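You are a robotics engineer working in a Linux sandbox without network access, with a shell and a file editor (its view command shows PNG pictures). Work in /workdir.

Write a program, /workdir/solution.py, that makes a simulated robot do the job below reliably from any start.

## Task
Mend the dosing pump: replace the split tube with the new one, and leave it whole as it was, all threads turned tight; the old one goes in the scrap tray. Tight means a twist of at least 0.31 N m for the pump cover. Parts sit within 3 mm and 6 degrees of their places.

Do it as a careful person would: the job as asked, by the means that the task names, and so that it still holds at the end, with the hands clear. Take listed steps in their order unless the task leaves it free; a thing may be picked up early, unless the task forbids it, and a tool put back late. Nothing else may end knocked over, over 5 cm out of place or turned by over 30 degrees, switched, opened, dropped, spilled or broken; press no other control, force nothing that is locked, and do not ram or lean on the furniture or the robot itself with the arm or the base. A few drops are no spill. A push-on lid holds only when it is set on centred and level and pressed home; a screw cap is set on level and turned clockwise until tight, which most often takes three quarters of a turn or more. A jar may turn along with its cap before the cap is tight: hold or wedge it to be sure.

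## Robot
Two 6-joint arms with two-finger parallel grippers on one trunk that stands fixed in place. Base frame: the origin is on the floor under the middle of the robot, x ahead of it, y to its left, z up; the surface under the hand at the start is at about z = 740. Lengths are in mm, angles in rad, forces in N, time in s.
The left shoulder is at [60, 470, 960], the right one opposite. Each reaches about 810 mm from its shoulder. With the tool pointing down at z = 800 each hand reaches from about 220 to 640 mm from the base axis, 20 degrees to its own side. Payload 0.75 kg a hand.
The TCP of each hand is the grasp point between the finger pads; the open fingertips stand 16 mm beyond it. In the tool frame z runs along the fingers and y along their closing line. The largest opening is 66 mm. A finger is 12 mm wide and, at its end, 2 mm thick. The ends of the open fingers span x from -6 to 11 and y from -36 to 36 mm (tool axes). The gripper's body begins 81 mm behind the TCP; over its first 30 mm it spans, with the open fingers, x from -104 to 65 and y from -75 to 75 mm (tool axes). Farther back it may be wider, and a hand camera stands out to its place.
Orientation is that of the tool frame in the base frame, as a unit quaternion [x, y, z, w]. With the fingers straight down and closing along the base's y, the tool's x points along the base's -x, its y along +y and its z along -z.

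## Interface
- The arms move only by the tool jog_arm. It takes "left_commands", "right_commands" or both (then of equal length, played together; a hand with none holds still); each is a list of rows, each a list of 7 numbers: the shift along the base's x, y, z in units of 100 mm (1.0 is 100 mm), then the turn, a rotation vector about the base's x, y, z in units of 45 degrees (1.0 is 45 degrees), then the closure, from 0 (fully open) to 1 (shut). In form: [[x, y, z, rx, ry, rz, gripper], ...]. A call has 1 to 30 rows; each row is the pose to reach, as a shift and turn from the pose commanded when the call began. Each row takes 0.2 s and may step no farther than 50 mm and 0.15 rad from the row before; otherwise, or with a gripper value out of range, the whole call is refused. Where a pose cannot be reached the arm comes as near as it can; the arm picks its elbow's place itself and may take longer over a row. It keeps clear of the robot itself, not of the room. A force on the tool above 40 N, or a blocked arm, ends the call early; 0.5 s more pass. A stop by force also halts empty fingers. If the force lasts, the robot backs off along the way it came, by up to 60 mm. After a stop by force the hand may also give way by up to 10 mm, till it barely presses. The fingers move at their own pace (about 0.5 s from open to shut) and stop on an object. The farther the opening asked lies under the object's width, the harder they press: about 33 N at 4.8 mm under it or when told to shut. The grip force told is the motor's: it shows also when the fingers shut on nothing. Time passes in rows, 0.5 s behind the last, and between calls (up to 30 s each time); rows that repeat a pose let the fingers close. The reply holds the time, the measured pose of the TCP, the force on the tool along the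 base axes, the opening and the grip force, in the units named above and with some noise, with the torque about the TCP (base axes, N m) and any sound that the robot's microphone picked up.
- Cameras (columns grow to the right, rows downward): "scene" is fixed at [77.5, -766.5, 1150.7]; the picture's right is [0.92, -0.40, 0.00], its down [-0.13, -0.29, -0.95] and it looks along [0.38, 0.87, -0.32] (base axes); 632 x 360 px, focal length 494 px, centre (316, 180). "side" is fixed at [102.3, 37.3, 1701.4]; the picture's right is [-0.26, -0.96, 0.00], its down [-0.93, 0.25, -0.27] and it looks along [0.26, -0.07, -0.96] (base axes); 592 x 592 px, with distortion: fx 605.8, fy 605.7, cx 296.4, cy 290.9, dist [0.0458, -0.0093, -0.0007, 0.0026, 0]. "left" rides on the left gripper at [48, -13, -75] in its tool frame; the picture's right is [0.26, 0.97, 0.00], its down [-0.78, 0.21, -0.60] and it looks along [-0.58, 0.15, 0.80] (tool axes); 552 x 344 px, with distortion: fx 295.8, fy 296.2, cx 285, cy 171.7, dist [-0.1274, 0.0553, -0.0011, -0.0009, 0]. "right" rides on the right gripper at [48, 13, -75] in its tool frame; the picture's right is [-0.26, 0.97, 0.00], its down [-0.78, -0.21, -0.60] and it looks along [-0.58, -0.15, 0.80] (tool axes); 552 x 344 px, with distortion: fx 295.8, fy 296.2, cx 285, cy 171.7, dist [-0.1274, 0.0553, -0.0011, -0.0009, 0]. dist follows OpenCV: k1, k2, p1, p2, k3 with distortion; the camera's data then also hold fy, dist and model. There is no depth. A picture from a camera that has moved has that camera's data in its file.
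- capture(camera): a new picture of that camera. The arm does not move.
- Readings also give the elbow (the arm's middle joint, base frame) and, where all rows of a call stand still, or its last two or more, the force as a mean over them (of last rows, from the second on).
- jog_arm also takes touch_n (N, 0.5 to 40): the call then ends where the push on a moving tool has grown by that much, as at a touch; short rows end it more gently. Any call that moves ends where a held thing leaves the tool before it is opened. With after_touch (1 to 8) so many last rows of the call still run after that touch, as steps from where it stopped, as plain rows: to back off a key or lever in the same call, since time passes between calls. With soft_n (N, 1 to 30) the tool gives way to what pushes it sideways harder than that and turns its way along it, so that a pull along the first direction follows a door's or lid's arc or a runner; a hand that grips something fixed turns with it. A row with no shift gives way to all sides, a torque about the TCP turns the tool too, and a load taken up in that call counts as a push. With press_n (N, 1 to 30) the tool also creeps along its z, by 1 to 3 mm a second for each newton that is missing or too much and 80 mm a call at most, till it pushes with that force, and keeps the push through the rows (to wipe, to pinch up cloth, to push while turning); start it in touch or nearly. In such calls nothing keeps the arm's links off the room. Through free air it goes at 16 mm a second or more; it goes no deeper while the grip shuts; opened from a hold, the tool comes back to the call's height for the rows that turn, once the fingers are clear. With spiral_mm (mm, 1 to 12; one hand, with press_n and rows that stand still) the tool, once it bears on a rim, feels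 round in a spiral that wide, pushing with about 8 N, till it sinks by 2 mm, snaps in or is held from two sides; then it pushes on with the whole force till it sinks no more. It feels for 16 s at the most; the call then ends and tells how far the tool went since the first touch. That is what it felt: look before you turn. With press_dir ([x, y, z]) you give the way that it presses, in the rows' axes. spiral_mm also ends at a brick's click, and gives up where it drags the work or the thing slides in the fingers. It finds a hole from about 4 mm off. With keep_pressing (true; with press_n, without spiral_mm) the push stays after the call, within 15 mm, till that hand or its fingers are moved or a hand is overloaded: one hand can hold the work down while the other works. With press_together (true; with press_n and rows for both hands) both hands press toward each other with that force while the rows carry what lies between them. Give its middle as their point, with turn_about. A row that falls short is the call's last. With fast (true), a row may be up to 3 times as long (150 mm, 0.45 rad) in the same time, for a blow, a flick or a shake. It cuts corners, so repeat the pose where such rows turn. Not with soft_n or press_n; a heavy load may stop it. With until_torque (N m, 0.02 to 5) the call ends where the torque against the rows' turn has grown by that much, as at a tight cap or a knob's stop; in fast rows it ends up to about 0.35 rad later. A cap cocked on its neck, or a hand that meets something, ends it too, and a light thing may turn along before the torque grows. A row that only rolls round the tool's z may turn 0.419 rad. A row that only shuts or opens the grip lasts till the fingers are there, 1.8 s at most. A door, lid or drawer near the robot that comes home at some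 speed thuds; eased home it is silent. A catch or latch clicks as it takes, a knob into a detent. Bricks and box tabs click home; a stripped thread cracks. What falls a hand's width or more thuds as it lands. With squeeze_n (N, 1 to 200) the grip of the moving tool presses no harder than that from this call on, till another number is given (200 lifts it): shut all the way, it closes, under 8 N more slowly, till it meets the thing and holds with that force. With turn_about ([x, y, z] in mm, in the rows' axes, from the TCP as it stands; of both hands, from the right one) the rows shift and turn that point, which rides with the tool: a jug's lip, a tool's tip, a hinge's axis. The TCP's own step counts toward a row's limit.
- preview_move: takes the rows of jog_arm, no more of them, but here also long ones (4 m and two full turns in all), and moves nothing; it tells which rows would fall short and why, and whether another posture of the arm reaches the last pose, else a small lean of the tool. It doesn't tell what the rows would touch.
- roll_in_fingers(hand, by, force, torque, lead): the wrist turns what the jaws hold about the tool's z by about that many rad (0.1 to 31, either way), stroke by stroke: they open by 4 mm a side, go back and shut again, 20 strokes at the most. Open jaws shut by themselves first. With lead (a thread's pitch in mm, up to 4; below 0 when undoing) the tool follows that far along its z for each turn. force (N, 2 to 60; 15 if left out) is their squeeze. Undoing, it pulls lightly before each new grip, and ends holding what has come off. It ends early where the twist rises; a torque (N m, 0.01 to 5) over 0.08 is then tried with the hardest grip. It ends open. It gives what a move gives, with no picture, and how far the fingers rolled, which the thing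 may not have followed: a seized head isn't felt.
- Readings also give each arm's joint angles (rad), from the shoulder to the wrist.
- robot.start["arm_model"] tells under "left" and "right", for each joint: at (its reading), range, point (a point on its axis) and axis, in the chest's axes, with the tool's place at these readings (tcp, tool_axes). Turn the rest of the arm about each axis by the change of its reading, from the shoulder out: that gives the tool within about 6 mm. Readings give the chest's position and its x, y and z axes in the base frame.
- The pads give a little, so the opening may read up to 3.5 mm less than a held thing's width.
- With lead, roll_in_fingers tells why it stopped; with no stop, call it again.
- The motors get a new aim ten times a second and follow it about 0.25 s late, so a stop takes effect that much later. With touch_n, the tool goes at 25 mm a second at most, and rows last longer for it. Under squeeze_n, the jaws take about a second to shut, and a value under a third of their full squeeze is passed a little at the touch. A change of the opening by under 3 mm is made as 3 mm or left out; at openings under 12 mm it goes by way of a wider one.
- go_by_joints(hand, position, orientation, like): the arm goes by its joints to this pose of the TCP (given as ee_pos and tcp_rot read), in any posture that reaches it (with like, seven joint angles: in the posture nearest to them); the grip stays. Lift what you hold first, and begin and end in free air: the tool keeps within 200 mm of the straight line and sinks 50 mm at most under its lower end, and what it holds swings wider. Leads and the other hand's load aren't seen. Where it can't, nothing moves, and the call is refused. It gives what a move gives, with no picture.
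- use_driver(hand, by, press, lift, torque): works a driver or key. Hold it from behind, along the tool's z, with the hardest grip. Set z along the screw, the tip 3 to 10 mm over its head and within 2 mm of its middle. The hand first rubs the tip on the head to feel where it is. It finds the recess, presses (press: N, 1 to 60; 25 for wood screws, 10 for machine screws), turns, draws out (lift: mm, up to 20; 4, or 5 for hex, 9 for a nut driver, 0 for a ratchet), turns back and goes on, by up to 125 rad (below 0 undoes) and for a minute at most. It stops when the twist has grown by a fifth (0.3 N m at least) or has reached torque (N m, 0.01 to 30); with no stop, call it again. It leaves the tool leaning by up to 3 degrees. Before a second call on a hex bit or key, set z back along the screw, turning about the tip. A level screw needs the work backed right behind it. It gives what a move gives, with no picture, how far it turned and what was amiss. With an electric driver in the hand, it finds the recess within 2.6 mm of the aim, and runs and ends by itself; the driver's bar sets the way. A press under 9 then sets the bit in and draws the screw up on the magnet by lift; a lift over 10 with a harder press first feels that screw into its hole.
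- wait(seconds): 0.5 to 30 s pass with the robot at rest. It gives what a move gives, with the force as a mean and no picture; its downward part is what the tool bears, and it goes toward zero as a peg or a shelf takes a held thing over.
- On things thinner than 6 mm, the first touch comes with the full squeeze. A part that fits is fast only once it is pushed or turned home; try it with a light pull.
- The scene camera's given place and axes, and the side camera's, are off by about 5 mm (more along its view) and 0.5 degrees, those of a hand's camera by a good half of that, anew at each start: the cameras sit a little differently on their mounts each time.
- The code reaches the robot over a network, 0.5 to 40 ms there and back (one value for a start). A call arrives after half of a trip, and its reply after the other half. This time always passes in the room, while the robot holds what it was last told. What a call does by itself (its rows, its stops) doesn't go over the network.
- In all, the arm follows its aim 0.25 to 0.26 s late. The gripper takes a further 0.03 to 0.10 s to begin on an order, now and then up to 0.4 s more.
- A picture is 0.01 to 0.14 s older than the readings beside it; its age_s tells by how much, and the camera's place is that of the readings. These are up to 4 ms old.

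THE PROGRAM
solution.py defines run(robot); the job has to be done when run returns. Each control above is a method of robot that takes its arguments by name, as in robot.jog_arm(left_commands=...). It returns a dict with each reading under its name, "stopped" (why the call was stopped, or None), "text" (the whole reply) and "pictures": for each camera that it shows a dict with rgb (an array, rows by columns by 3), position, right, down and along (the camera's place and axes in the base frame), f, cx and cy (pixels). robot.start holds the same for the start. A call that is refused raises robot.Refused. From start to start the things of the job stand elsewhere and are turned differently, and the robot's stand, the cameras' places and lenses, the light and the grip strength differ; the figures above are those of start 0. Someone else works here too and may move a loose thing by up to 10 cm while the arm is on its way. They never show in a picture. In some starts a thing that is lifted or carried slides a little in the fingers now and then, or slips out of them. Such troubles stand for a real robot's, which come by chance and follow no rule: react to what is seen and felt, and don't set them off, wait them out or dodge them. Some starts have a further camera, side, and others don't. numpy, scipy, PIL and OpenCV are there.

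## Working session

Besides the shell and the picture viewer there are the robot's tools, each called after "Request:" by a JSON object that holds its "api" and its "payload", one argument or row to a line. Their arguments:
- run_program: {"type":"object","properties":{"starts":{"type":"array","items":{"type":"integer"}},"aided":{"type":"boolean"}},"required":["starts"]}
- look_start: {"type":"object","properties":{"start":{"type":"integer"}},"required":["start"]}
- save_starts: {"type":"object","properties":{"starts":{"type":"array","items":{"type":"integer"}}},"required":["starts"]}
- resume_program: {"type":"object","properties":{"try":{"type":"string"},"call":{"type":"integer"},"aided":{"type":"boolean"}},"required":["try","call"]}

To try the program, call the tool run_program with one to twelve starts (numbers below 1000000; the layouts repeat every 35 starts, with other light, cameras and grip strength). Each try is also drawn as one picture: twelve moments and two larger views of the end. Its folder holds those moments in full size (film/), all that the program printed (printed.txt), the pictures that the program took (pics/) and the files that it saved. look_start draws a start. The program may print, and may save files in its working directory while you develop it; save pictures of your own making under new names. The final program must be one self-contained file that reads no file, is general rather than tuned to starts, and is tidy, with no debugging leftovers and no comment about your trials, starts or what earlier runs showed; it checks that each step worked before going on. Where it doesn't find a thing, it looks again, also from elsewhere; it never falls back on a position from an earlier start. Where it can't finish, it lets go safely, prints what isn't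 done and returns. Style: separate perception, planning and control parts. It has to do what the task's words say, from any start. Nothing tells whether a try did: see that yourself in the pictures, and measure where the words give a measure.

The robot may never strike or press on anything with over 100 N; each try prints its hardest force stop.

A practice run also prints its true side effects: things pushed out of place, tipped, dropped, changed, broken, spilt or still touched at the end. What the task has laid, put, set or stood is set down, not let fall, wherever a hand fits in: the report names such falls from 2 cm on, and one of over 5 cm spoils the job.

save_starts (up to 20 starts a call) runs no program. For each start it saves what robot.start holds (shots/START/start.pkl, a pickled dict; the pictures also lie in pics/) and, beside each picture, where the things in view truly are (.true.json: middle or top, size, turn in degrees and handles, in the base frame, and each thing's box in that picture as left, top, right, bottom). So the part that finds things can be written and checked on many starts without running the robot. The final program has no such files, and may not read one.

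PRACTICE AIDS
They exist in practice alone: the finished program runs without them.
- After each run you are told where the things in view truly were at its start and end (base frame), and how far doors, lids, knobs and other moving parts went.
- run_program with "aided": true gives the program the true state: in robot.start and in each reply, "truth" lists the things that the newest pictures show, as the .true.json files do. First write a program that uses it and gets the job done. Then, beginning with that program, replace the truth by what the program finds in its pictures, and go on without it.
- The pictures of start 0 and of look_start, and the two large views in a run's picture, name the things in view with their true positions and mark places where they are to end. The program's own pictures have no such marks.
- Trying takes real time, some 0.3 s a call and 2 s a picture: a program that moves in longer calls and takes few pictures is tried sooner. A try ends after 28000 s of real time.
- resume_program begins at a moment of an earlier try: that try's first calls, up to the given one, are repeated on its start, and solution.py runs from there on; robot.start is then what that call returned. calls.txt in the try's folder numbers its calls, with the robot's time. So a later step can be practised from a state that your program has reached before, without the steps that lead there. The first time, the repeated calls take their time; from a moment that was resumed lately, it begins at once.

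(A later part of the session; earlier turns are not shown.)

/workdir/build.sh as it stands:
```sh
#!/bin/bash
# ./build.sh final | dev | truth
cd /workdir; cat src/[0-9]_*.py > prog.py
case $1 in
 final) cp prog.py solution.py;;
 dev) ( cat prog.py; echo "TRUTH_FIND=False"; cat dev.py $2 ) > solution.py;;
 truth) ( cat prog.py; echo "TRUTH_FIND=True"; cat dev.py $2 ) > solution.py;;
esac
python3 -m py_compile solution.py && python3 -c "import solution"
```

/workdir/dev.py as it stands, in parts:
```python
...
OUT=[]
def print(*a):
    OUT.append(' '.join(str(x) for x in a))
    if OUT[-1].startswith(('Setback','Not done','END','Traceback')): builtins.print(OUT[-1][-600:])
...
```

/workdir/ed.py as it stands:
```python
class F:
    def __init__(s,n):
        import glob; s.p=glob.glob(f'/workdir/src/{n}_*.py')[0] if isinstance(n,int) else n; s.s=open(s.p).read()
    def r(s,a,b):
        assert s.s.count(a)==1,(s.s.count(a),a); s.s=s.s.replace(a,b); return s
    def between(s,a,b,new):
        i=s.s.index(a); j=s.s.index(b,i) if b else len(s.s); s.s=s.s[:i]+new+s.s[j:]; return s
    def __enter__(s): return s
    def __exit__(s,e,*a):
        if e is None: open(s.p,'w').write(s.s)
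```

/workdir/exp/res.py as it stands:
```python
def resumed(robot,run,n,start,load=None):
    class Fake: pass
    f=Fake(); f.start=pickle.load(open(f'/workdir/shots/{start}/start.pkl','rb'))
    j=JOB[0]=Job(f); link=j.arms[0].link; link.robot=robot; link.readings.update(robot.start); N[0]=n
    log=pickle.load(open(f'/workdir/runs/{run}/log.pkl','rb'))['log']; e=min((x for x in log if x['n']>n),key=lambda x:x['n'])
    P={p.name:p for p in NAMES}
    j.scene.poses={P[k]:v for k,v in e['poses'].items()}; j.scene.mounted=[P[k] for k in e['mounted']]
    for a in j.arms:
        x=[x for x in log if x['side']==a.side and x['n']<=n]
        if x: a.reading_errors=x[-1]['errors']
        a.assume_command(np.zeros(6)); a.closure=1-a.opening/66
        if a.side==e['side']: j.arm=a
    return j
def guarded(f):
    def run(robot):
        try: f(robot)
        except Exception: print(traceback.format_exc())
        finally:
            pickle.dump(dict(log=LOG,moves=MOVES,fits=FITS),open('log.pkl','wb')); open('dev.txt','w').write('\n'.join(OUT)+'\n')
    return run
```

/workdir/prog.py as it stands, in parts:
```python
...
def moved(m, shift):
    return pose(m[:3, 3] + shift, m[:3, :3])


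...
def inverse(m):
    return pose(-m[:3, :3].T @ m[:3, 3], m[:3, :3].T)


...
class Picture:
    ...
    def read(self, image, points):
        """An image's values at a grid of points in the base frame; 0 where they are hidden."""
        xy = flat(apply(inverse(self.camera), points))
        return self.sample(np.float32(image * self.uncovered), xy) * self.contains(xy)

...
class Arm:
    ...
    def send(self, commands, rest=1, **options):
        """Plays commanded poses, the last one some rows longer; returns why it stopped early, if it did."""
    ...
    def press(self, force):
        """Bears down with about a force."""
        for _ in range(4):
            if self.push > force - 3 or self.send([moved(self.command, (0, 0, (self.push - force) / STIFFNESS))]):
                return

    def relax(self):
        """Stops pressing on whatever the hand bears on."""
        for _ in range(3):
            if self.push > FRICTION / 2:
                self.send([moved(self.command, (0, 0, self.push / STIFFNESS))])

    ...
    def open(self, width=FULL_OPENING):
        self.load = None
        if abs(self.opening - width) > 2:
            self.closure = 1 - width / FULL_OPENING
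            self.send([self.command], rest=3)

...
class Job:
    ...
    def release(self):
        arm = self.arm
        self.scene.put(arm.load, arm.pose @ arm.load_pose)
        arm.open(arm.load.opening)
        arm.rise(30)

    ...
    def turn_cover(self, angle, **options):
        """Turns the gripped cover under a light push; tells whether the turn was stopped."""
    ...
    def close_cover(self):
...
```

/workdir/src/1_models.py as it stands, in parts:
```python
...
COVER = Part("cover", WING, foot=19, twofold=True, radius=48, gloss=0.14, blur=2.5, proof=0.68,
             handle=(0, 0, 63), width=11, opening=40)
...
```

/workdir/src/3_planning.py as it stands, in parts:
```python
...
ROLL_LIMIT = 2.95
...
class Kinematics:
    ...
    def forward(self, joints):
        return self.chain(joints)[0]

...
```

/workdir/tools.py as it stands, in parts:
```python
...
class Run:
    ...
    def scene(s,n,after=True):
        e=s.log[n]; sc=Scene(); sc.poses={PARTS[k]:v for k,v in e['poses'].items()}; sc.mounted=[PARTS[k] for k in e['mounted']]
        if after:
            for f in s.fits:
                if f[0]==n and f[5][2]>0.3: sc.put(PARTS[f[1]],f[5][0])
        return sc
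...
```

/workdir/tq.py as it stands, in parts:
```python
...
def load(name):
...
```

```bash
cd /workdir && for d in runs/03[6-9]_* runs/04[01]_*; do echo -n "${d#runs/} "; grep -h "^END" $d/dev.txt | sed 's/END \([0-9]*\) calls.*cpu [0-9]*/\1/'; done; cat runs/041_start137/printed.txt | tail -20
```

```text
036_start10 332 new tubeT(-0 1 0|t0 y0) rotorT(0 -1 0|t0 y-1)
036_start11 363 new tubeT(0 1 0|t0 y0) rotorT(0 -1 0|t0 y0)
036_start13 346 new tubeT(-0 2 0|t0 y0) rotorT(-1 0 0|t0 y-2)
036_start14 345 new tubeT(-1 2 0|t0 y1) rotorT(-1 0 0|t0 y179)
036_start16 307 new tubeT(0 2 0|t0 y-0) rotorT(-1 0 0|t0 y-0)
036_start17 290 new tubeT(0 2 0|t0 y-1) rotorT(1 -0 0|t0 y2)
036_start18 361 new tubeT(-1 2 0|t0 y1) rotorT(-1 -0 0|t0 y3)
036_start8 359 new tubeT(0 2 0|t0 y0) rotorT(-0 0 0|t0 y180)
037_start21 296 new tubeT(-1 2 0|t0 y1) rotorT(-0 0 0|t0 y1)
037_start22 473 new tubeT(0 1 0|t0 y0) rotorT(-1 0 0|t0 y-1)
037_start24 305 new tubeT(-0 1 0|t0 y1) rotorT(0 0 0|t0 y1)
037_start27 237 new tubeT(-167 6 -62|t0 y-17) rotorT(-380 -45 -67|t0 y10)
037_start3 291 new tubeT(0 2 0|t0 y0) rotorT(-1 0 0|t0 y-1)
037_start31 321 new tubeT(-0 2 0|t0 y0) rotorT(-0 -1 0|t0 y0)
037_start33 310 new tubeT(0 1 0|t0 y0) rotorT(-1 -1 0|t0 y3)
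037_start34 324 new tubeT(-1 2 0|t0 y1) rotorT(-0 0 0|t0 y-1)
037_start4 294 new tubeT(-0 1 0|t0 y1) rotorT(-0 -0 0|t0 y0)
037_start48 293 new tubeT(-0 2 0|t0 y0) rotorT(0 0 0|t0 y3)
038_start22 341 new tubeT(-0 2 0|t0 y-1) rotorT(-1 0 0|t0 y-2)
038_start24 302 new tubeT(0 1 0|t0 y-0) rotorT(0 0 0|t0 y1)
038_start25 372 new tubeT(-0 2 0|t0 y1) rotorT(-0 0 0|t0 y1)
038_start27 293 new tubeT(1 1 0|t0 y1) rotorT(0 0 0|t0 y3)
038_start57 328 new tubeT(-0 1 0|t0 y1) rotorT(-0 -1 0|t0 y-179)
038_start59 325 new tubeT(-1 2 0|t0 y1) rotorT(-0 0 0|t0 y3)
038_start60 309 new tubeT(-0 2 0|t0 y0) rotorT(0 0 0|t0 y1)
038_start62 313 new tubeT(-1 2 0|t0 y-0) rotorT(-0 0 0|t0 y1)
039_start70 360 new tubeT(0 2 0|t0 y1) rotorT(1 -0 0|t0 y1)
039_start71 320 new tubeT(1 1 0|t0 y-0) rotorT(1 0 0|t0 y1)
039_start72 316 new tubeT(-1 2 0|t0 y-1) rotorT(-0 1 0|t0 y3)
039_start75 332 new tubeT(-1 1 0|t0 y1) rotorT(-0 -1 0|t0 y-0)
039_start76 296 new tubeT(0 2 0|t0 y-0) rotorT(-0 -1 0|t0 y2)
039_start77 346 new tubeT(-1 2 0|t0 y1) rotorT(-0 0 0|t0 y2)
039_start79 288 new tubeT(0 1 0|t0 y1) rotorT(1 -1 0|t0 y2)
039_start82 312 new tubeT(-0 2 0|t0 y-0) rotorT(-0 1 0|t0 y-0)
039_start85 306 new tubeT(1 1 0|t0 y-2) rotorT(1 -1 0|t0 y0)
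039_start89 310 new tubeT(-0 1 0|t0 y1) rotorT(0 0 0|t0 y1)
039_start90 281 new tubeT(0 1 0|t0 y-1) rotorT(1 -1 0|t0 y0)
039_start93 369 new tubeT(0 2 0|t0 y1) rotorT(1 -0 0|t0 y-0)
040_start101 329 new tubeT(-0 2 0|t0 y0) rotorT(1 -1 0|t0 y0)
040_start104 315 new tubeT(0 2 0|t0 y-1) rotorT(-0 0 0|t0 y2)
040_start14 354 new tubeT(-1 2 0|t0 y0) rotorT(-1 0 0|t0 y-180)
040_start25 322 new tubeT(-0 2 0|t0 y0) rotorT(0 0 0|t0 y-3)
040_start34 348 new tubeT(-1 2 0|t0 y1) rotorT(-0 0 0|t0 y-3)
040_start57 364 new tubeT(0 2 0|t0 y0) rotorT(-1 0 0|t0 y-2)
040_start70 340 new tubeT(0 2 0|t0 y0) rotorT(1 0 0|t0 y1)
040_start8 312 new tubeT(-0 1 0|t0 y1) rotorT(-1 0 0|t0 y0)
040_start85 351 new tubeT(-1 1 0|t0 y1) rotorT(-0 -1 0|t0 y2)
040_start96 302 new tubeT(1 1 0|t0 y0) rotorT(-0 -1 0|t0 y-2)
040_start98 314 new tubeT(1 2 0|t0 y1) rotorT(-0 -0 0|t0 y1)
040_start99 322 new tubeT(0 1 0|t0 y-1) rotorT(-0 0 0|t0 y1)
041_start108 308 new tubeT(-0 2 0|t0 y1) rotorT(-1 0 0|t0 y3)
041_start109 311 new tubeT(0 2 0|t0 y0) rotorT(0 0 0|t0 y3)
041_start113 324 new tubeT(0 2 0|t0 y0) rotorT(0 0 0|t0 y2)
041_start115 363 new tubeT(-0 1 0|t0 y0) rotorT(0 -1 0|t0 y-3)
041_start116 396 new tubeT(0 2 0|t0 y-0) rotorT(0 0 0|t0 y1)
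041_start118 307 new tubeT(-1 2 0|t0 y1) rotorT(0 0 0|t0 y0)
041_start121 343 new tubeT(0 1 0|t0 y-0) rotorT(0 0 0|t0 y3)
041_start122 405 new tubeT(-1 2 0|t0 y1) rotorT(-1 -0 0|t0 y1)
041_start123 412 new tubeT(-1 3 0|t0 y1) rotorT(0 -0 0|t0 y3)
041_start126 355 new tubeT(1 2 0|t0 y0) rotorT(1 0 0|t0 y0)
041_start137 385 new tubeT(1 1 0|t0 y0) rotorT(1 -0 0|t0 y-5)
041_start8 301 new tubeT(-0 1 0|t0 y-0) rotorT(-0 0 0|t0 y3)
END 385 calls 541.0 s; cpu 24 new tubeT(1 1 0|t0 y0) rotorT(1 -0 0|t0 y-5)
```

```bash
cd /workdir && ls shots | tr '\n' ' '; for r in 8:270 113:297 118:255; do s=${r%:*}; n=${r#*:}; sed -n "$((n-1)),$((n+2))p" runs/041_start$s/calls.txt | cut -c1-120; echo; done
```

```text
0 1 10 11 12 13 14 15 16 17 18 19 2 20 21 22 23 24 25 26 27 28 29 3 30 31 32 33 34 35 36 37 38 39 4 5 6 7 8 9 269 394.5 s jog_arm
270 396.2 s jog_arm
271 397.1 s jog_arm
272 404.4 s jog_arm

296 423.0 s jog_arm
297 424.7 s jog_arm
298 425.6 s jog_arm
299 431.3 s jog_arm

254 369.7 s jog_arm
255 371.5 s jog_arm
256 372.5 s jog_arm
257 379.5 s jog_arm
```

Request:
{"api": "save_starts", "payload": {
  "starts": [113,118]
}}

```text
shots/113: start.pkl, pics/000_scene.true.json, pics/000_right.true.json, pics/000_left.true.json, pics/000_side.true.json
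shots/118: start.pkl, pics/000_scene.true.json, pics/000_right.true.json, pics/000_left.true.json, pics/000_side.true.json
```

```bash
cd /workdir && cp -r src src_bak8 && cat > /tmp/e.py <<'E'
from ed import F
with F(5) as f:
    f.r('''        arm, start = self.arm, self.arm.rolled
        arm.send([moved(arm.command, (0, 0, -4))])
''','''        arm, start = self.arm, self.arm.rolled
        arm.send([moved(arm.command, (0, 0, -4))])
        if angle < 0 and self.wound < 0.5:
            arm.press(CATCHING_FORCE)
''')
    f.r('''PINCH_FORCE = 25 ''','''CATCHING_FORCE = 11             # N under which the loose cover catches its thread
PINCH_FORCE = 25 ''')
E
PYTHONPATH=. python3 /tmp/e.py
cat > exp/x4.py <<'E'
exec(open('/workdir/exp/res.py').read())
@guarded
def run(robot):
    t=round(robot.start['time_s'],1)
    run_,n,start=min([(396.2,'041_start8',270,8),(424.7,'041_start113',297,113),(371.5,'041_start118',255,118)],key=lambda x:abs(x[0]-t))[1:]
    j=resumed(robot,run_,n,start); a=j.arm
    d=pickle.load(open(f'/workdir/runs/{run_}/log.pkl','rb'))
    m=[m for m in d['moves'] if m[9]==n][-1]
    a.command=a.kinematics.forward(m[4]); a.closure=1.0; a.load=COVER
    e=[x for x in d['log'] if x['n']<n][-1]
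    j.scene.poses[COVER]=e['poses']['cover']; a.load_pose=inverse(a.pose)@j.scene.poses[COVER]
    j.wound=0.12
    j.turn_cover(-(ROLL_LIMIT-a.rolled), step=0.08, until_torque=0.3); a.relax(); j.release()
    j.close_cover()
    builtins.print('\n'.join(l for l in OUT if not l.startswith('   ')), j.wound)
E
./build.sh dev exp/x4.py
```

```text
(no output)
```

Request:
{"api": "resume_program", "payload": {
  "try": "041_start118",
  "call": 255,
  "aided": true
}}

```text
start 118: the program ran to its end; ended at 428 s after 30 calls; force stops 0; side effects: none; picture: runs/043_start118/film.png
truly, at the start (base frame, mm): dosing pump middle [390.0, 31.0, 789.0], turned -101.0 degrees; new tube middle [467.0, 174.0, 760.0], turned -96.0 degrees; pump rotor middle [405.0, 28.0, 825.0], turned -101.0 degrees; pump cover middle [405.0, 28.0, 849.0], turned -101.0 degrees; split tube middle [378.0, 33.0, 822.0], turned -101.0 degrees; scrap tray top [392.0, -137.0, 749.0], turned -90.0 degrees; scrap tray middle [392.0, -137.0, 760.0], turned -90.0 degrees; service tray middle [403.0, 11.0, 748.0], turned -90.0 degrees; blue coupling middle [361.0, -391.0, 748.0], turned 0.0 degrees; red coupling middle [447.0, -381.0, 748.0], turned 0.0 degrees; detergent pack middle [565.0, -404.0, 822.0], turned -90.0 degrees; pump leaflet middle [726.0, 61.0, 873.0], turned -76.0 degrees
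truly, at the end (base frame, mm): dosing pump middle [391.0, 31.0, 789.0], turned -100.0 degrees; new tube middle [381.0, 32.0, 822.0], turned -100.0 degrees; pump rotor middle [406.0, 28.0, 825.0], turned -100.0 degrees; pump cover middle [406.0, 28.0, 850.0], turned -113.0 degrees; split tube middle [393.0, -140.0, 764.0], turned -91.0 degrees; scrap tray top [393.0, -138.0, 749.0], turned -90.0 degrees; service tray middle [403.0, 10.0, 748.0], turned -90.0 degrees; scrap tray middle [393.0, -138.0, 760.0], turned -90.0 degrees; blue coupling middle [361.0, -391.0, 748.0], turned 0.0 degrees; pump leaflet middle [726.0, 61.0, 873.0], turned -76.0 degrees; red coupling middle [447.0, -381.0, 748.0], turned 0.0 degrees; red coupling middle [318.0, -501.0, 748.0], turned 0.0 degrees; detergent pack middle [565.0, -404.0, 822.0], turned -90.0 degrees; black plug middle [275.0, -533.0, 748.0], turned -180.0 degrees; blue coupling middle [404.0, -551.0, 748.0], turned 0.0 degrees; rinse aid pack middle [565.0, -505.0, 822.0], turned -90.0 degrees
[259] press l (400.6 23.7 872.4|-0.3 -0.3 74.2) s570 F 7 -8 9 M 0.39 0.36 0.01 tw0.01 w 10.9
[262] roll l (398.2 23.3 869.0|0.4 -0.1 138.6) s571 F -6 9 4 M -0.23 -0.12 0.18 tw0.18 w 10.9
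[270] roll l (380.3 38.1 935.8|1.3 -0.3 -47.1) s568 F 12 -14 1 M 0.14 -0.01 0.12 tw0.12 w 66.0
[275] close_on l (400.4 24.8 871.0|-0.0 -0.2 -40.9) s570 F 2 -2 4 M 0.08 0.07 -0.16 tw-0.16 w 10.9
[277] STOP stopped in row 16 (left hand): the torque grew by the amount asked; the commanded pose is now the measured one
[277] roll l (400.6 24.5 870.0|-0.4 0.1 -108.7) s570 F 4 -6 2 M 0.19 0.05 -0.27 tw-0.27 w 10.9
[278] roll l (400.5 24.6 870.1|-0.4 0.1 -108.7) s570 F -8 10 -2 M -0.27 -0.19 0.04 tw0.04 w 10.9
[279] roll l (400.5 24.6 870.1|-0.4 0.1 -108.9) s570 F -8 10 -3 M -0.18 -0.14 0.39 tw0.39 w 10.9
[280] roll l (400.5 24.7 870.1|-0.3 0.2 -109.7) s570 F -7 9 -4 M -0.13 -0.13 0.55 tw0.55 w 10.9
[281] roll l (400.5 24.7 870.1|-0.3 0.2 -110.7) s570 F -7 8 -3 M -0.13 -0.21 0.54 tw0.54 w 10.9
[282] roll l (400.4 24.7 870.1|-0.3 0.2 -111.8) s570 F -7 8 -3 M -0.1 -0.17 0.57 tw0.57 w 10.9
[283] roll l (400.5 24.7 870.1|-0.2 0.3 -112.6) s571 F -12 13 -4 M -0.25 -0.17 0.6 tw0.60 w 11.2 6.452379115625333
```

Request:
{"api": "resume_program", "payload": {
  "try": "041_start113",
  "call": 297,
  "aided": true
}}

```text
start 113: the program ran to its end; ended at 475 s after 27 calls; force stops 0; side effects: none; picture: runs/044_start113/film.png
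truly, at the start (base frame, mm): dosing pump middle [453.0, 47.0, 789.0], turned -85.0 degrees; new tube middle [346.0, 170.0, 760.0], turned -90.0 degrees; pump rotor middle [468.0, 48.0, 825.0], turned -85.0 degrees; pump cover middle [468.0, 48.0, 849.0], turned -85.0 degrees; split tube middle [440.0, 46.0, 822.0], turned -85.0 degrees; scrap tray top [403.0, -138.0, 749.0], turned -90.0 degrees; scrap tray middle [403.0, -138.0, 760.0], turned -90.0 degrees; service tray middle [413.0, 10.0, 748.0], turned -90.0 degrees; blue coupling middle [361.0, -391.0, 748.0], turned 0.0 degrees; pump leaflet middle [733.0, 19.0, 873.0], turned -93.0 degrees; detergent pack middle [564.0, -404.0, 822.0], turned -90.0 degrees
truly, at the end (base frame, mm): dosing pump middle [454.0, 46.0, 789.0], turned -85.0 degrees; new tube middle [444.0, 45.0, 822.0], turned -85.0 degrees; pump rotor middle [469.0, 47.0, 825.0], turned -83.0 degrees; pump cover middle [469.0, 47.0, 850.0], turned -99.0 degrees; split tube middle [405.0, -143.0, 764.0], turned -91.0 degrees; scrap tray top [404.0, -139.0, 749.0], turned -90.0 degrees; service tray middle [414.0, 9.0, 748.0], turned -90.0 degrees; scrap tray middle [404.0, -139.0, 760.0], turned -90.0 degrees; pump leaflet middle [733.0, 19.0, 873.0], turned -93.0 degrees; blue coupling middle [361.0, -391.0, 748.0], turned 0.0 degrees; red coupling middle [447.0, -381.0, 748.0], turned 0.0 degrees; red coupling middle [318.0, -501.0, 748.0], turned 0.0 degrees; detergent pack middle [564.0, -404.0, 822.0], turned -90.0 degrees; black plug middle [275.0, -533.0, 748.0], turned 180.0 degrees; rinse aid pack middle [564.0, -505.0, 822.0], turned -90.0 degrees; blue hose middle [362.0, -625.0, 744.0]
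[299] press l (479.9 60.6 873.8|-0.4 -0.3 87.4) s595 F 10 -8 8 M 0.01 0.1 0.03 tw0.03 w 11.2
[302] roll l (479.5 60.8 869.5|-0.2 -0.1 147.1) s595 F -7 8 3 M -0.05 0.1 0.17 tw0.17 w 11.2
[310] roll l (462.5 74.3 935.8|1.5 -0.2 -37.9) s594 F 4 -4 -2 M -0.07 -0.1 0.12 tw0.12 w 65.9
[316] close_on l (483.7 61.6 869.6|-0.2 0.1 -32.6) s598 F -2 0 4 M 0.08 0.07 0.11 tw0.11 w 11.2
[318] STOP stopped in row 16 (left hand): the torque grew by the amount asked; the commanded pose is now the measured one
[318] roll l (483.2 61.1 868.9|0.0 0.4 -101.7) s599 F 12 -12 4 M 0.22 -0.02 -0.12 tw-0.12 w 11.2
[319] roll l (483.2 61.1 868.9|0.0 0.4 -101.7) s599 F 10 -9 5 M 0.21 -0.09 0.24 tw0.24 w 11.2
[320] roll l (483.1 61.2 869.0|0.0 0.5 -102.3) s599 F -8 7 -1 M 0.01 -0.24 0.55 tw0.55 w 11.2
[321] roll l (482.9 61.4 869.0|-0.0 0.4 -103.0) s598 F -13 10 -4 M -0.01 -0.19 0.57 tw0.57 w 11.5
[322] roll l (482.9 61.4 869.0|0.1 0.5 -103.9) s599 F -12 11 -4 M -0.01 -0.21 0.6 tw0.60 w 11.5 6.5628887196482
```

Request:
{"api": "resume_program", "payload": {
  "try": "041_start8",
  "call": 270,
  "aided": true
}}

```text
start 8: the program ran to its end; ended at 454 s after 33 calls; force stops 0; side effects: none; picture: runs/045_start8/film.png
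truly, at the start (base frame, mm): dosing pump middle [453.0, 47.0, 789.0], turned -85.0 degrees; new tube middle [346.0, 170.0, 760.0], turned -90.0 degrees; pump rotor middle [468.0, 48.0, 825.0], turned -85.0 degrees; pump cover middle [468.0, 48.0, 849.0], turned -85.0 degrees; split tube middle [440.0, 46.0, 822.0], turned -85.0 degrees; scrap tray top [403.0, -138.0, 749.0], turned -90.0 degrees; scrap tray middle [403.0, -138.0, 760.0], turned -90.0 degrees; service tray middle [413.0, 10.0, 748.0], turned -90.0 degrees; blue coupling middle [361.0, -391.0, 748.0], turned 0.0 degrees; red coupling middle [447.0, -381.0, 748.0], turned 0.0 degrees; detergent pack middle [564.0, -404.0, 822.0], turned -90.0 degrees; pump leaflet middle [733.0, 19.0, 873.0], turned -93.0 degrees
truly, at the end (base frame, mm): dosing pump middle [455.0, 46.0, 789.0], turned -84.0 degrees; new tube middle [445.0, 45.0, 822.0], turned -84.0 degrees; pump rotor middle [470.0, 47.0, 825.0], turned -81.0 degrees; pump cover middle [470.0, 47.0, 850.0], turned 99.0 degrees; split tube middle [405.0, -142.0, 764.0], turned -90.0 degrees; scrap tray top [404.0, -139.0, 749.0], turned -90.0 degrees; service tray middle [414.0, 9.0, 748.0], turned -90.0 degrees; scrap tray middle [404.0, -139.0, 760.0], turned -90.0 degrees; pump leaflet middle [733.0, 19.0, 873.0], turned -93.0 degrees; blue coupling middle [361.0, -391.0, 748.0], turned 0.0 degrees; red coupling middle [318.0, -501.0, 748.0], turned 0.0 degrees; red coupling middle [447.0, -381.0, 748.0], turned 0.0 degrees; black plug middle [275.0, -533.0, 748.0], turned 180.0 degrees; detergent pack middle [564.0, -404.0, 822.0], turned -90.0 degrees; blue coupling middle [404.0, -551.0, 748.0], turned 0.0 degrees; rinse aid pack middle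 [564.0, -505.0, 822.0], turned -90.0 degrees
[273] press l (479.3 58.5 873.1|-0.4 -0.5 87.5) s595 F 10 -9 9 M -0.05 0.06 -0.02 tw-0.02 w 11.0
[276] roll l (479.9 59.2 869.2|-0.4 -0.2 147.3) s595 F -9 9 2 M -0.31 -0.04 0.17 tw0.17 w 11.0
[284] roll l (460.7 78.7 929.5|0.7 -0.5 -37.5) s585 F 0 -1 -4 M -0.09 -0.04 0.09 tw0.09 w 66.1
[294] close_on l (482.1 60.8 869.2|0.1 0.0 -31.9) s598 F -14 15 0 M -0.14 -0.23 -0.05 tw-0.05 w 11.0
[296] STOP stopped in row 12 (left hand): the torque grew by the amount asked; the commanded pose is now the measured one
[296] roll l (482.1 60.5 868.6|-0.1 -0.0 -80.5) s597 F 13 -11 5 M 0.18 0.05 -0.22 tw-0.22 w 11.0
[297] roll l (482.2 60.6 868.6|-0.2 -0.1 -80.3) s597 F 10 -9 4 M 0.23 0.11 0.19 tw0.19 w 11.0
[298] roll l (481.9 60.7 868.6|-0.2 0.0 -81.1) s597 F -15 13 1 M -0.16 -0.13 0.51 tw0.51 w 11.0
[299] roll l (482.1 60.6 868.6|0.2 0.3 -81.8) s599 F -15 14 0 M -0.19 -0.27 0.53 tw0.53 w 11.0
[300] roll l (482.3 60.6 868.6|0.1 0.2 -82.9) s598 F 11 -13 5 M 0.4 0.2 0.53 tw0.53 w 11.3
[301] roll l (482.1 60.6 868.6|0.1 0.2 -83.7) s598 F -1 -1 0 M 0.01 0.02 0.53 tw0.53 w 11.3 6.20642370534117
```

```bash
cd /workdir && cat src/0_geometry.py src/2_perception.py; awk 'length>120{print FILENAME": "FNR": "length}' src/*.py
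```

```text
"""Mend the dosing pump: replace its split tube with the new one.

The cover is unscrewed and set aside with the rotor, the split tube goes into
the scrap tray, and new tube, rotor and cover go back into the pump.

The parts are found in the hand cameras' pictures by their colours and outlines.
The arms are soft, so every close move is corrected by a new picture.

Lengths are in mm and angles in rad; a pose is a 4 x 4 matrix in the base frame.
"""
from collections import namedtuple
from itertools import groupby, product

import cv2
import numpy as np
from scipy.ndimage import binary_propagation, maximum_filter
from scipy.spatial import ConvexHull
from scipy.spatial.transform import Rotation


class Setback(Exception):
    """A step did not work out."""


class Slip(Setback):
    """A part left the fingers at about a pose."""

    def __init__(self, part, last_pose):
        super().__init__(f"the {part.name} slipped out of the fingers")
        self.part, self.last_pose = part, last_pose


# =============================================================================
# Geometry
# =============================================================================

TOOL_DOWN = np.diag([-1.0, 1.0, -1.0])


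def pose(position=(0, 0, 0), rotation=None):
    m = np.eye(4)
    m[:3, 3] = position
    if rotation is not None:
        m[:3, :3] = rotation
    return m


def turn(vector):
    return Rotation.from_rotvec(vector).as_matrix()


def rotvec(m):
    return Rotation.from_matrix(m[:3, :3]).as_rotvec()


def upright(position, yaw=0.0):
    return pose(position, turn((0, 0, yaw)))


def lifted(height, yaw=0.0):
    return upright((0, 0, height), yaw)


def moved(m, shift):
    return pose(m[:3, 3] + shift, m[:3, :3])


def at_height(m, height):
    return moved(m, (0, 0, height - m[2, 3]))


def pivoted(m, vector, centre):
    """The pose m turned by a rotation vector about a point."""
    rotation = turn(vector)
    return pose(centre - rotation @ centre, rotation) @ m


def inverse(m):
    return pose(-m[:3, :3].T @ m[:3, 3], m[:3, :3].T)


def rigid(m):
    """The pose without the rounding errors that build up in long products."""
    return pose(m[:3, 3], turn(rotvec(m)))


def apply(m, points):
    return np.asarray(points) @ m[:3, :3].T + m[:3, 3]


def length(v):
    return np.linalg.norm(v, axis=-1)


def unit(v):
    return np.asarray(v, float) / length(v)[..., None]


def wrap(angle):
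    return (angle + np.pi) % (2 * np.pi) - np.pi


def lean_and_yaw(m):
    """Splits a rotation into a turn about the vertical and a lean that follows it."""
    axis = np.cross((0, 0, 1), m[:3, 2])
    lean = axis / max(length(axis), 1e-9) * np.arctan2(length(axis), m[2, 2])
    level = turn(-lean) @ m[:3, :3]
    return lean, np.arctan2(level[1, 0], level[0, 0])


def tilt_of(m):
    return length(lean_and_yaw(m)[0])


def yaw_of(m):
    return lean_and_yaw(m)[1]


def facing(m, like):
    """The pose m or its half turn, whichever points more like another pose."""
    return m if m[:3, 0] @ like[:3, 0] > 0 else m @ lifted(0, np.pi)


def aim(position, yaw=0.0, lean=(0, 0, 0)):
    """A pose of the tool with the fingers pointing down."""
    return pose(position, turn(lean) @ turn((0, 0, yaw)) @ TOOL_DOWN)


def box(x, y, z, rounding=0.0):
    signs = np.array(list(product((-1, 1), repeat=3)))
    bevel = unit(list(product((0, 1), repeat=3))[1:]) - 1
    corners = np.array(list(product(x, y, z)), float)
    return np.unique((corners[:, None] + rounding * signs[:, None] * bevel).reshape(-1, 3), axis=0)


def prism(radius, z, sides, centre=(0, 0)):
    angles = (np.arange(sides) + 0.5) * 2 * np.pi / sides
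    return np.array([(centre[0] + radius * np.cos(a), centre[1] + radius * np.sin(a), h)
                     for h in z for a in angles])


def hose(path, radius):
    """The straight pieces of a round hose along a level path."""
    steps = unit(np.diff(path, axis=0))
    side = unit(np.cross(np.vstack([steps[:1], steps[:-1] + steps[1:], steps[-1:]]), (0, 0, 1)))
    angles = np.linspace(0, 2 * np.pi, 12, endpoint=False)[:, None]
    rings = [point + radius * (np.cos(angles) * s + np.sin(angles) * (0, 0, 1))
             for point, s in zip(path, side)]
    return [np.vstack(pair) for pair in zip(rings, rings[1:])]


def curved_wall(radii, z, degrees, pieces):
    angles = np.radians(np.linspace(*degrees, pieces + 1))
    return [np.array([(r * np.cos(a), r * np.sin(a), h) for a in pair for r in radii for h in z])
            for pair in zip(angles, angles[1:])]


class Shape:
    """A body made of convex solids, each given as (material, corner points).

    A glossy face mirrors its surroundings when the cosine of the view on it is below gloss; it then counts as unseen.
    """

    def __init__(self, solids, gloss=0.0):
        self.gloss = gloss
        self.materials = np.array([material for material, _ in solids])
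        self.points = np.vstack([points for _, points in solids])
        self.centres = np.array([points.mean(0) for _, points in solids])
        self.radii = [length(points - points.mean(0)).max() for _, points in solids]
        self.faces, edges = [], []
        for index, (_, points) in enumerate(solids):
            hull = ConvexHull(points)
            self.faces.append(np.unique(hull.equations.round(5), axis=0))
            normal = hull.equations[:, :3]
            for face, corner in product(range(len(normal)), range(3)):
                other = hull.neighbors[face, corner]
                if other > face and normal[face] @ normal[other] < 0.99999:
                    ends = points[np.delete(hull.simplices[face], corner)]
                    edges.append((ends, normal[[face, other]], index))
        self.edge_ends, self.edge_normals, self.edge_solid = map(np.array, zip(*edges))

    def cast(self, origin, rays):
        """How far along each ray the body is met, and in which material."""
        depth, material = np.full(len(rays), np.inf), np.zeros(len(rays), int)
        squares = (rays * rays).sum(1)
        for faces, centre, radius, stuff in zip(self.faces, self.centres - origin, self.radii, self.materials):
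            near = np.flatnonzero((rays @ centre) ** 2 >= (centre @ centre - radius ** 2) * squares)
            if len(near):
                slope = rays[near] @ faces[:, :3].T
                reach = -(faces[:, :3] @ origin + faces[:, 3]) / np.where(np.abs(slope) < 1e-12, 1e-12, slope)
                entry = np.arange(len(near)), np.where(slope < 0, reach, -np.inf).argmax(1)
                enter = reach[entry].clip(0)
                hit = (enter < np.where(slope >= 0, reach, np.inf).min(1)) & (enter < depth[near])
                hit &= slope[entry] ** 2 >= self.gloss ** 2 * squares[near]
                depth[near[hit]], material[near[hit]] = enter[hit], stuff
        return depth, material

    def clearance(self, points):
        """About how near the nearest of the points comes to the body."""
        return min((points @ faces[:, :3].T + faces[:, 3]).max(1).min() for faces in self.faces)


# =============================================================================
# Perception
# =============================================================================

def tints(shades):
    return shades[..., 1:] / (shades[..., :1] + 0.15)


# A shade is: brightness, yellow against blue, red against green.
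OPPONENT = np.array([(1 / 3, 1 / 3, 1 / 3), (0.5, 0.5, -1), (1, -1, 0)])
SHADES = COLOURS @ OPPONENT.T
TINTS = tints(SHADES)

# How an outline is fitted: how far edges are sought in each round (px), and
# how far the pose is expected to be off (x, y, z and the turns about them).
Search = namedtuple("Search", "reaches spread")
WIDE = Search((22, 15, 10, 7, 5, 3, 2.5), (30, 30, 30, 0.05, 0.05, 0.15))
ASKEW = Search(WIDE.reaches, (30, 30, 30, 0.2, 0.2, 0.15))
NEAR = Search((10, 7, 5, 3, 2.5), (3, 3, 3, 0.006, 0.006, 0.03))
STEADY = Search(NEAR.reaches, (3, 3, 0.5, 0.003, 0.003, 0.02))
NUDGED = Search(WIDE.reaches, (10, 10, 0.5, 0.003, 0.003, 0.08))
CENTRED = Search(WIDE.reaches, (1, 1, 0.3, 0.003, 0.003, 0.2))
LEVEL = Search(WIDE.reaches, (30, 30, 10, 0.005, 0.005, 0.15))
HUNG = Search((14, 10, 7, 4, 3), (1, 1, 1, 0.03, 0.05, 0.1))
HELD = Search((26, 18, 12, 8, 5, 3, 2.5), (8, 0.7, 8, 0.01, 0.12, 0.02))
HELD_FAST = Search(HELD.reaches, (8, 0.7, 8, 0.005, 0.005, 0.02))

# The grid on which the table is searched.
CELL = 3.0
TABLE_GRID = np.stack(np.meshgrid(np.arange(150, 720, CELL), np.arange(-570, 570, CELL)), -1)
YAWS = np.radians(np.arange(0, 360, 9))

Outline = namedtuple("Outline", "points normals inner outer")
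Fit = namedtuple("Fit", "pose edges share colour")


class Picture:
    """A picture freed of its colour cast, with its camera and the fingers in it."""

    def __init__(self, data, camera=None, fingers=()):
        self.camera, self.fingers = camera, list(fingers)
        self.focal = np.array([data["f"], data.get("fy", data["f"])])
        self.centre = np.array([data["cx"], data["cy"]])
        self.distortion = np.array(data.get("dist", np.zeros(5)), float)
        rgb = np.asarray(data["rgb"], np.float32)
        self.size = np.array(rgb.shape[1::-1])
        smooth = cv2.GaussianBlur(rgb, (0, 0), 1.2)[::2, ::2].reshape(-1, 3)
        low, high = smooth.min(1), smooth.max(1)
        greys = smooth[(low > 45) & (high < 248) & (low > 0.68 * high)]
        cast = np.ones(3)
        if len(greys) > 100:
            greys = greys[greys.mean(1) >= np.median(greys.mean(1))]
            cast = np.median(greys / greys.mean(1, keepdims=True), axis=0)
        white = np.percentile(smooth.mean(1), 93) + 1
        self.shades = (np.minimum(rgb / cast, 255 / cast.max()) / white @ OPPONENT.T).astype(np.float32)
        self.uncovered = np.ones(rgb.shape[:2], np.float32)
        for shape, m in self.fingers:
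            self.cover(shape, m)

    def cover(self, shape, m):
        """Marks the pixels that a convex body hides."""
        corners = self.pixels(flat(apply(m, shape.points))).clip(-3000, 3000).astype(np.int32)
        cv2.fillConvexPoly(self.uncovered, cv2.convexHull(corners), 0)

    def pixels(self, xy):
        """Where points of the plane at depth 1 appear."""
        x, y = xy[..., 0], xy[..., 1]
        k1, k2, p1, p2, k3 = self.distortion
        r2 = np.minimum(x * x + y * y, 2.5)
        radial = 1 + r2 * (k1 + r2 * (k2 + r2 * k3))
        bent = np.stack([x * radial + 2 * p1 * x * y + p2 * (r2 + 2 * x * x),
                         y * radial + 2 * p2 * x * y + p1 * (r2 + 2 * y * y)], -1)
        return bent * self.focal + self.centre

    def contains(self, xy):
        pixels = self.pixels(xy)
        return ((pixels > 4) & (pixels < self.size - 5)).all(-1)

    def sample(self, image, xy):
        pixels = self.pixels(xy).astype(np.float32)
        return cv2.remap(image, pixels[..., 0], pixels[..., 1], cv2.INTER_LINEAR,
                         borderMode=cv2.BORDER_REPLICATE)

    def read(self, image, points):
        """An image's values at a grid of points in the base frame; 0 where they are hidden."""
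        xy = flat(apply(inverse(self.camera), points))
        return self.sample(np.float32(image * self.uncovered), xy) * self.contains(xy)

    def shows(self, part, m):
        """Whether most of a part would be in view."""
        lattice = part.middle + part.size * np.array(list(product(np.linspace(-0.5, 0.5, 5), repeat=3)))
        return self.read(1, apply(m, lattice)[None]).mean() > 0.7


def likeness(shades, material):
    """How much shades look like a material, from 0 to 1. A strong colour is known mainly by its hue."""
    strength, seen = length(TINTS[material]), tints(shades)
    seen = seen / np.maximum(length(seen) / np.maximum(strength, 0.7), 1)[..., None]
    light = (shades[..., 0] - SHADES[material, 0]) / (0.1 + 0.2 * SHADES[material, 0]) / (1 + 2 * strength ** 2)
    tint = length(seen - TINTS[material]) / (0.035 + 0.25 * strength)
    return np.exp(-0.5 * (light ** 2 + tint ** 2))


def flat(points):
    """Points in the camera's frame, projected on the plane at depth 1."""
    return points[..., :2] / np.maximum(points[..., 2:], 1e-3)


def render(bodies, xy):
    """Depth and material seen along rays; bodies are (shape, pose in the camera's frame)."""
    rays = np.c_[xy, np.ones(len(xy))]
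    depth, material = np.full(len(rays), np.inf), np.full(len(rays), WHITE)
    for shape, m in bodies:
        back = inverse(m)
        reach, stuff = shape.cast(back[:3, 3], rays @ back[:3, :3].T)
        nearer = reach < depth
        depth[nearer], material[nearer] = reach[nearer], stuff[nearer]
    return depth, material


def silhouette(picture, shape, m):
    """Points every few pixels round each solid of a shape, with outward normals and materials."""
    sight = unit(inverse(m)[:3, 3] - shape.edge_ends.mean(1))
    front = np.einsum("efk,ek->ef", shape.edge_normals, sight) > shape.gloss
    ends = apply(m, shape.edge_ends)
    rim = (front[:, 0] != front[:, 1]) & (ends[..., 2] > 8).all(1)
    a, b, solid = ends[rim, 0], ends[rim, 1], shape.edge_solid[rim]
    along = flat(b) - flat(a)
    size = length(along) * picture.focal[0] + 1e-9
    marks = np.arange(1.5, size.sum(), 3.0)
    edge = np.searchsorted(np.cumsum(size), marks)
    t = 1 - (np.cumsum(size)[edge] - marks) / size[edge]
    a, b, solid = a[edge], b[edge], solid[edge]
    t = t * a[:, 2] / (t * a[:, 2] + (1 - t) * b[:, 2])
    points = a + t[:, None] * (b - a)
    normals = unit(along[edge, ::-1] * (1, -1))
    normals *= np.sign(((flat(points) - flat(apply(m, shape.centres[solid]))) * normals).sum(1))[:, None]
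    shown = picture.contains(flat(points))
    return points[shown], normals[shown], shape.materials[solid[shown]]


def visible_outline(picture, bodies, others):
    """The part of the bodies' outline that is in view and has another material beside it."""
    points, normals, inner = map(np.concatenate, zip(*(silhouette(picture, *body) for body in bodies)))
    beside = np.vstack([flat(points) + normals * step / picture.focal[0] for step in (-3, -0.3, 1, 3)])
    depth, material = (values.reshape(4, -1) for values in render(bodies + others, beside))
    keep = (material[1] == inner) & (depth[1] > points[:, 2] - 6)
    keep &= (material[2] != inner) & (depth[2] > points[:, 2] - 4) & (material[3] == material[2])
    keep &= (inner == FINGER) | ((material[0] != FINGER) & (material[2] != FINGER))
    return Outline(points[keep], normals[keep], inner[keep], material[2, keep])


def find_edges(picture, outline, reach):
    """How far outside each point of an outline the picture has a fitting edge (px), and how clearly."""
    steps = np.arange(-reach - 1.5, reach + 1.6, 0.5)
    across = flat(outline.points)[:, None] + steps[:, None] * outline.normals[:, None] / picture.focal[0]
    along = outline.normals[:, None, ::-1] * (1, -1) / picture.focal[0]
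    profile = sum(picture.sample(picture.shades, across + k * along) for k in (-1, 0, 1)) / 3
    change = (profile[:, :-4] + profile[:, 1:-3] - profile[:, 3:-1] - profile[:, 4:]) / 2
    level = (profile[:, :-4, 0] + profile[:, 4:, 0]) / 2 + 0.15
    tint = TINTS[outline.inner] - TINTS[outline.outer]
    contrast = length(tint)[:, None]
    colour = np.einsum("ijk,ik->ij", change[..., 1:], tint / np.maximum(contrast, 0.18) ** 2)
    light = change[..., 0] * np.sign(SHADES[outline.inner, :1] - SHADES[outline.outer, :1])
    strength = (colour + np.maximum(light, -0.6 * light) * np.where(contrast > 0.1, 0.5, 1)) / level
    own = TINTS[outline.inner][:, None]
    alike = np.exp(-0.5 * (length(tints(profile) - own) / (0.15 + 0.4 * length(own))) ** 2)
    beyond = np.pad(alike[:, 7:], ((0, 0), (0, 3)), mode="edge")
    strength *= alike[:, :-4] * (1 - 0.8 * beyond * (np.minimum(length(own), 1.5 * contrast) > 0.5))
    steps = steps[3:-3]
    before, here, after = strength[:, :-2], strength[:, 1:-1], strength[:, 2:]
    peaks = np.where((here >= before) & (here > after), here, 0)
    best = np.arange(len(peaks)), (peaks * np.exp(-0.5 * (steps / (0.9 * reach)) ** 2)).argmax(1)
    bend = np.minimum(before[best] - 2 * here[best] + after[best], -1e-6)
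    offsets = steps[best[1]] + 0.25 * np.clip((before[best] - after[best]) / bend, -2, 2)
    return offsets, np.clip((peaks[best] - 0.04) / 0.2, 0, 1)


def fit_outline(picture, group, guess, others, search, frame=None, blur=0.6):
    """Moves a group of (shape, offset) from a guessed pose till its outline lies on the picture's edges.

    All poses are in the camera's frame; the search's spread counts along and about the given frame.
    blur is how far a true edge may lie off the outline (px).
    """
    frame = guess if frame is None else frame
    prior = np.diag(1 / np.square(search.spread))
    shift, m = np.zeros(6), guess
    for reach in search.reaches:
        outline = visible_outline(picture, [(shape, m @ offset) for shape, offset in group], others)
        if len(outline.points) < 15:
            return Fit(m, 0, 0.0, 0.0)
        offsets, clarity = find_edges(picture, outline, reach)
        slope = np.c_[outline.normals, -(outline.normals * flat(outline.points)).sum(1)]
        slope *= picture.focal[0] / outline.points[:, 2:]
        lever = np.cross(outline.points - apply(frame, shift[:3]), slope)
        jacobian = np.c_[slope @ frame[:3, :3], lever @ frame[:3, :3]]
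        step = np.zeros(6)
        for scale in np.geomspace(reach, max(blur, reach / 5), 8):
            weights = clarity / (1 + ((offsets - jacobian @ step) / scale) ** 2) ** 2 * (1.25 / reach) ** 2
            step = np.linalg.solve(jacobian.T * weights @ jacobian + prior,
                                   jacobian.T * weights @ offsets - prior @ shift)
        shift += step
        m = frame @ pose(shift[:3], turn(shift[3:])) @ inverse(frame) @ guess
    matched = (np.abs(offsets - jacobian @ step) < blur + 0.6) & (clarity > 0.2)
    inside = flat(outline.points) + (jacobian @ step - 2.5)[:, None] * outline.normals / picture.focal[0]
    colour = likeness(picture.sample(picture.shades, inside[None])[0], outline.inner)
    return Fit(m, len(matched), matched.mean(), colour.mean())


def table_grid(height):
    return np.dstack([TABLE_GRID, np.full(TABLE_GRID.shape[:2], height)])


def top_view(group):
    """A group's surface from above, as layers of (material, height, mask that sets it against its surround)."""
    steps = np.arange(-40, 41) * CELL
    above = pose((0, 0, 1e4), np.diag([1.0, -1.0, -1.0]))
    rays = np.stack(np.meshgrid(steps, -steps), -1).reshape(-1, 2) / 1e4
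    depth, material = (values.reshape(81, 81) for values in render([(s, above @ m) for s, m in group], rays))
    layers = []
    for stuff, storey in product(set(material.flat) - {WHITE}, range(6)):
        cells = (material == stuff) & (np.round((1e4 - depth) / 14) == storey)
        beside = (cv2.dilate(np.uint8(cells), np.ones((7, 7))) > 0) & (material != stuff)
        if cells.sum() > 25:
            layers.append((stuff, 1e4 - np.median(depth[cells]), cells / cells.sum() - beside / max(beside.sum(), 1)))
    return layers


def match_colours(picture, group, height):
    """The few upright poses at a height where the picture has most nearly the colours of a group."""
    shades = cv2.GaussianBlur(picture.shades, (0, 0), 1.0)
    scores = np.zeros(YAWS.shape + TABLE_GRID.shape[:2], np.float32)
    for material, above, mask in top_view(group):
        plan = picture.read(likeness(shades, material), table_grid(height + above))
        for score, yaw in zip(scores, YAWS):
            turned = cv2.warpAffine(mask, cv2.getRotationMatrix2D((40, 40), -np.degrees(yaw), 1), mask.shape)
            score += cv2.filter2D(plan, -1, turned, borderType=cv2.BORDER_CONSTANT)
    peaks = np.argwhere((scores == maximum_filter(scores, (5, 15, 15), mode="wrap")) & (scores > 0.6 * scores.max()))
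    peaks = sorted(peaks, key=lambda peak: -scores[tuple(peak)])[:6]
    return [upright((*TABLE_GRID[row, column], height), YAWS[yaw]) for yaw, row, column in peaks]


def bare_table(picture):
    """The cells of the table's grid in which the picture shows neither edges nor colour."""
    shades = cv2.GaussianBlur(picture.shades, (0, 0), 1.2)
    slope = np.hypot(*np.gradient(np.log(shades[..., 0] + 0.15)))
    coloured = length(tints(shades)) > 0.15
    busy = binary_propagation(coloured | (slope > 0.07), mask=coloured | (slope > 0.028))
    return picture.read(cv2.erode(np.uint8(~busy), np.ones((3, 3))), table_grid(TABLE_Z + 3)) > 0.9


def calibrate_mount(data, nominal, opening):
    """The hand camera's pose in the tool's frame, from how it sees the fingers."""
    picture, tool = Picture(data), inverse(nominal)
    blades = placed_fingers(BLADES, np.eye(4), opening)
    for reaches in ((30, 24, 18, 12), (8, 5, 3, 3)):
        search = Search(reaches, (4, 4, 4, 0.006, 0.006, 0.006))
        fit = fit_outline(picture, blades, tool, placed_fingers(KNUCKLES, tool, opening), search)
        tool = fit.pose
    return inverse(tool) if fit.share > 0.4 else nominal


def turned_to_pins(picture, rotor, others):
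    """The rotor's pose turned about its axis so that its two pins lie on the pale spots of the disc."""
    angles = np.radians(np.arange(-90, 270, 3))
    circle = apply(rotor, np.c_[18 * np.cos(angles), 18 * np.sin(angles), np.full(len(angles), 18.3)])
    shown = picture.contains(flat(circle))
    shown &= render([(ROTOR.shape, rotor)] + others, flat(circle))[0] > circle[:, 2] - 2
    shades = picture.sample(picture.shades, flat(circle)[None])[0]
    yellow = np.where(shown, tints(shades)[:, 0], 0)
    pale = np.where(shown, np.minimum(np.roll(yellow, 5), np.roll(yellow, -5)) - yellow, 0).clip(0)
    score = (pale + np.roll(pale, 1) + np.roll(pale, -1)).reshape(2, -1).sum(0)
    return rotor @ lifted(0, angles[score.argmax()]) if score.max() > 0.25 else rotor


class Scene:
    """Where the parts were last seen. The mounted ones sit in the pump and move with it."""

    def __init__(self):
        self.poses = {}
        self.mounted = [OLD_TUBE, ROTOR, COVER]

    def group(self, part):
        """The parts that move with a part, with their poses in its frame."""
        members = [part] + (self.mounted if part is PUMP else [])
        return {member: inverse(self.poses[part]) @ self.poses[member] if part in self.poses else np.eye(4)
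                for member in members}

    def put(self, part, m):
        self.poses.update({member: rigid(m @ offset) for member, offset in self.group(part).items()})

    def unmount(self, *parts):
        self.mounted = [part for part in self.mounted if part not in parts]

    def in_pump(self, part):
        return inverse(self.poses[PUMP]) @ self.poses[part]

    def is_on_pump(self, part):
        x, y, z = self.in_pump(part)[:3, 3]
        return np.hypot(x, y) < 10 and abs(z) < 25

    def is_inside_pump(self, part, m):
        middle = apply(inverse(self.poses.get(PUMP, np.eye(4))) @ m, [part.middle])
        return part is not PUMP and PUMP.shape.clearance(middle) < -10

    def is_scrapped(self, part):
        points = apply(inverse(self.poses[SCRAP_TRAY]) @ self.poses[part], part.shape.points)
        return (np.abs(points) < SCRAP_TRAY.shape.points.max(0) + (3, 3, 20)).all()

    def top_of(self, part):
        return apply(self.poses[part], part.shape.points)[:, 2].max()

    def fit(self, picture, part, guess, search, frame=None):
        view, group = inverse(picture.camera), self.group(part)
        others = picture.fingers + [(other.shape, view @ m) for other, m in self.poses.items() if other not in group]
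        if part is PUMP and COVER in group:
            others.append((COVER.shape, view @ guess @ group.pop(COVER)))
        bodies = [(member.shape, offset) for member, offset in group.items()]
        frame = view @ (guess if frame is None else frame)
        fit = fit_outline(picture, bodies, view @ guess, others, search, frame, part.blur)
        if part is COVER and fit.share < 0.85:
            matt = fit_outline(picture, [(MATT_WING, np.eye(4))], view @ guess, others, search, frame, part.blur)
            fit = matt if matt.share > fit.share else fit
        if part is ROTOR:
            fit = fit_outline(picture, bodies, turned_to_pins(picture, fit.pose, others), others, NEAR)
        return fit._replace(pose=picture.camera @ fit.pose)

    def accept(self, part, fits, share=None):
        """Takes the first fit that shows the part, or a later one that is clearly better.

        Shadows falsify colours, so a better outline makes up for a wrong colour.
        """
        share = share or part.proof
        fits = [fit for fit in fits if fit.edges >= 30 and fit.share > share + 0.15 * (fit.colour < 0.12)]

        def merit(fit):
            shown = min(1, 2 * fit.edges / max(other.edges for other in fits))
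            return shown * (fit.share + 0.3 * fit.colour) + 0.08 * (fit is fits[0]) - 0.15 * tilt_of(fit.pose)

        if fits:
            m = max(fits, key=merit).pose
            self.put(part, facing(m, self.poses.get(part, m)) if part.twofold else m)
        return bool(fits)

    def fits_near(self, picture, part, guess):
        if part in (PUMP, SCRAP_TRAY, PACK):
            return [self.fit(picture, part, guess, WIDE)]
        level = pivoted(guess, -lean_and_yaw(guess)[0], apply(guess, part.middle))
        return [self.fit(picture, part, level, LEVEL), self.fit(picture, part, guess, ASKEW)]

    def fits_anywhere(self, picture, part):
        group = [(member.shape, offset) for member, offset in self.group(part).items()]
        heights = [TRAY_Z - part.foot]
        if part in self.poses and self.poses[part][2, 3] > heights[0] + 30:
            heights.append(PUMP_Z + 5)
        guesses = [guess for height in heights for guess in match_colours(picture, group, height)]
        fits = [fit for guess in guesses if picture.shows(part, guess) for fit in self.fits_near(picture, part, guess)]
        return [fit for fit in fits
                if fit.share > part.proof + 0.07 and fit.colour > 0.12 and not self.is_inside_pump(part, fit.pose)]

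    def find(self, picture, part):
        """Seeks a part where it was last seen, and in the whole picture unless it plainly is there."""
        fits = self.fits_near(picture, part, self.poses[part]) if part in self.poses else []
        if not any(fit.share > part.proof + 0.27 and fit.edges > 50 and fit.colour > 0.25 for fit in fits):
            fits += self.fits_anywhere(picture, part)
        return self.accept(part, fits)

    def find_cover_on_pump(self, picture, height):
        """Seeks the cover level on its thread at a height, and failing that in any other pose on the pump."""
        guess = self.poses[PUMP] @ lifted(height, yaw_of(self.in_pump(COVER)))
        return (self.accept(COVER, [self.fit(picture, COVER, guess, CENTRED)], share=0.85)
                or self.find(picture, COVER) and self.is_on_pump(COVER))

    def refine(self, picture, part):
        """Measures a part that was just seen from about the same place."""
        fits = [self.fit(picture, part, self.poses[part], STEADY if part is COVER else NEAR)]
        if fits[0].share < 0.6:
            fits += self.fits_near(picture, part, self.poses[part])
        return self.accept(part, fits, share=0.45)

    def refine_pump(self, picture):
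        """Measures the pump under a held part, which hides much of it."""
        fits = [self.fit(picture, PUMP, self.poses[PUMP], STEADY)]
        if fits[0].share < PUMP.proof:
            fits.append(self.fit(picture, PUMP, self.poses[PUMP], NUDGED))
        return self.accept(PUMP, fits, share=0.24)

    def refine_held(self, picture, part, tool):
        """Measures a part in the fingers. The narrow wing shows only large tilts of the cover."""
        searches = (HELD_FAST, HELD) if part is COVER else (HELD,)
        return self.accept(part, [self.fit(picture, part, self.poses[part], search, tool) for search in searches])

    def hangs_on_rotor(self, picture, tube):
        """Whether the tube is seen under the raised rotor rather than down in the pump."""
        up = self.fit(picture, tube, facing(self.poses[ROTOR], self.poses[PUMP]), HUNG)
        down = self.fit(picture, tube, self.poses[PUMP] @ lifted(2), HUNG)
        return up.share * up.colour > down.share * down.colour

    def room(self, picture):
        """How far each cell of the table's grid lies from all that is seen or known to be there."""
        bare = np.uint8(bare_table(picture))
        for part, m in self.poses.items():
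            cells = (apply(m, part.bulk)[:, :2] - TABLE_GRID[0, 0]) / CELL
            cv2.fillConvexPoly(bare, cv2.convexHull(np.int32(cells.round())), 0)
        return cv2.distanceTransform(np.pad(bare, 1), cv2.DIST_L2, 5)[1:-1, 1:-1] * CELL
src/3_planning.py: 198: 124
```

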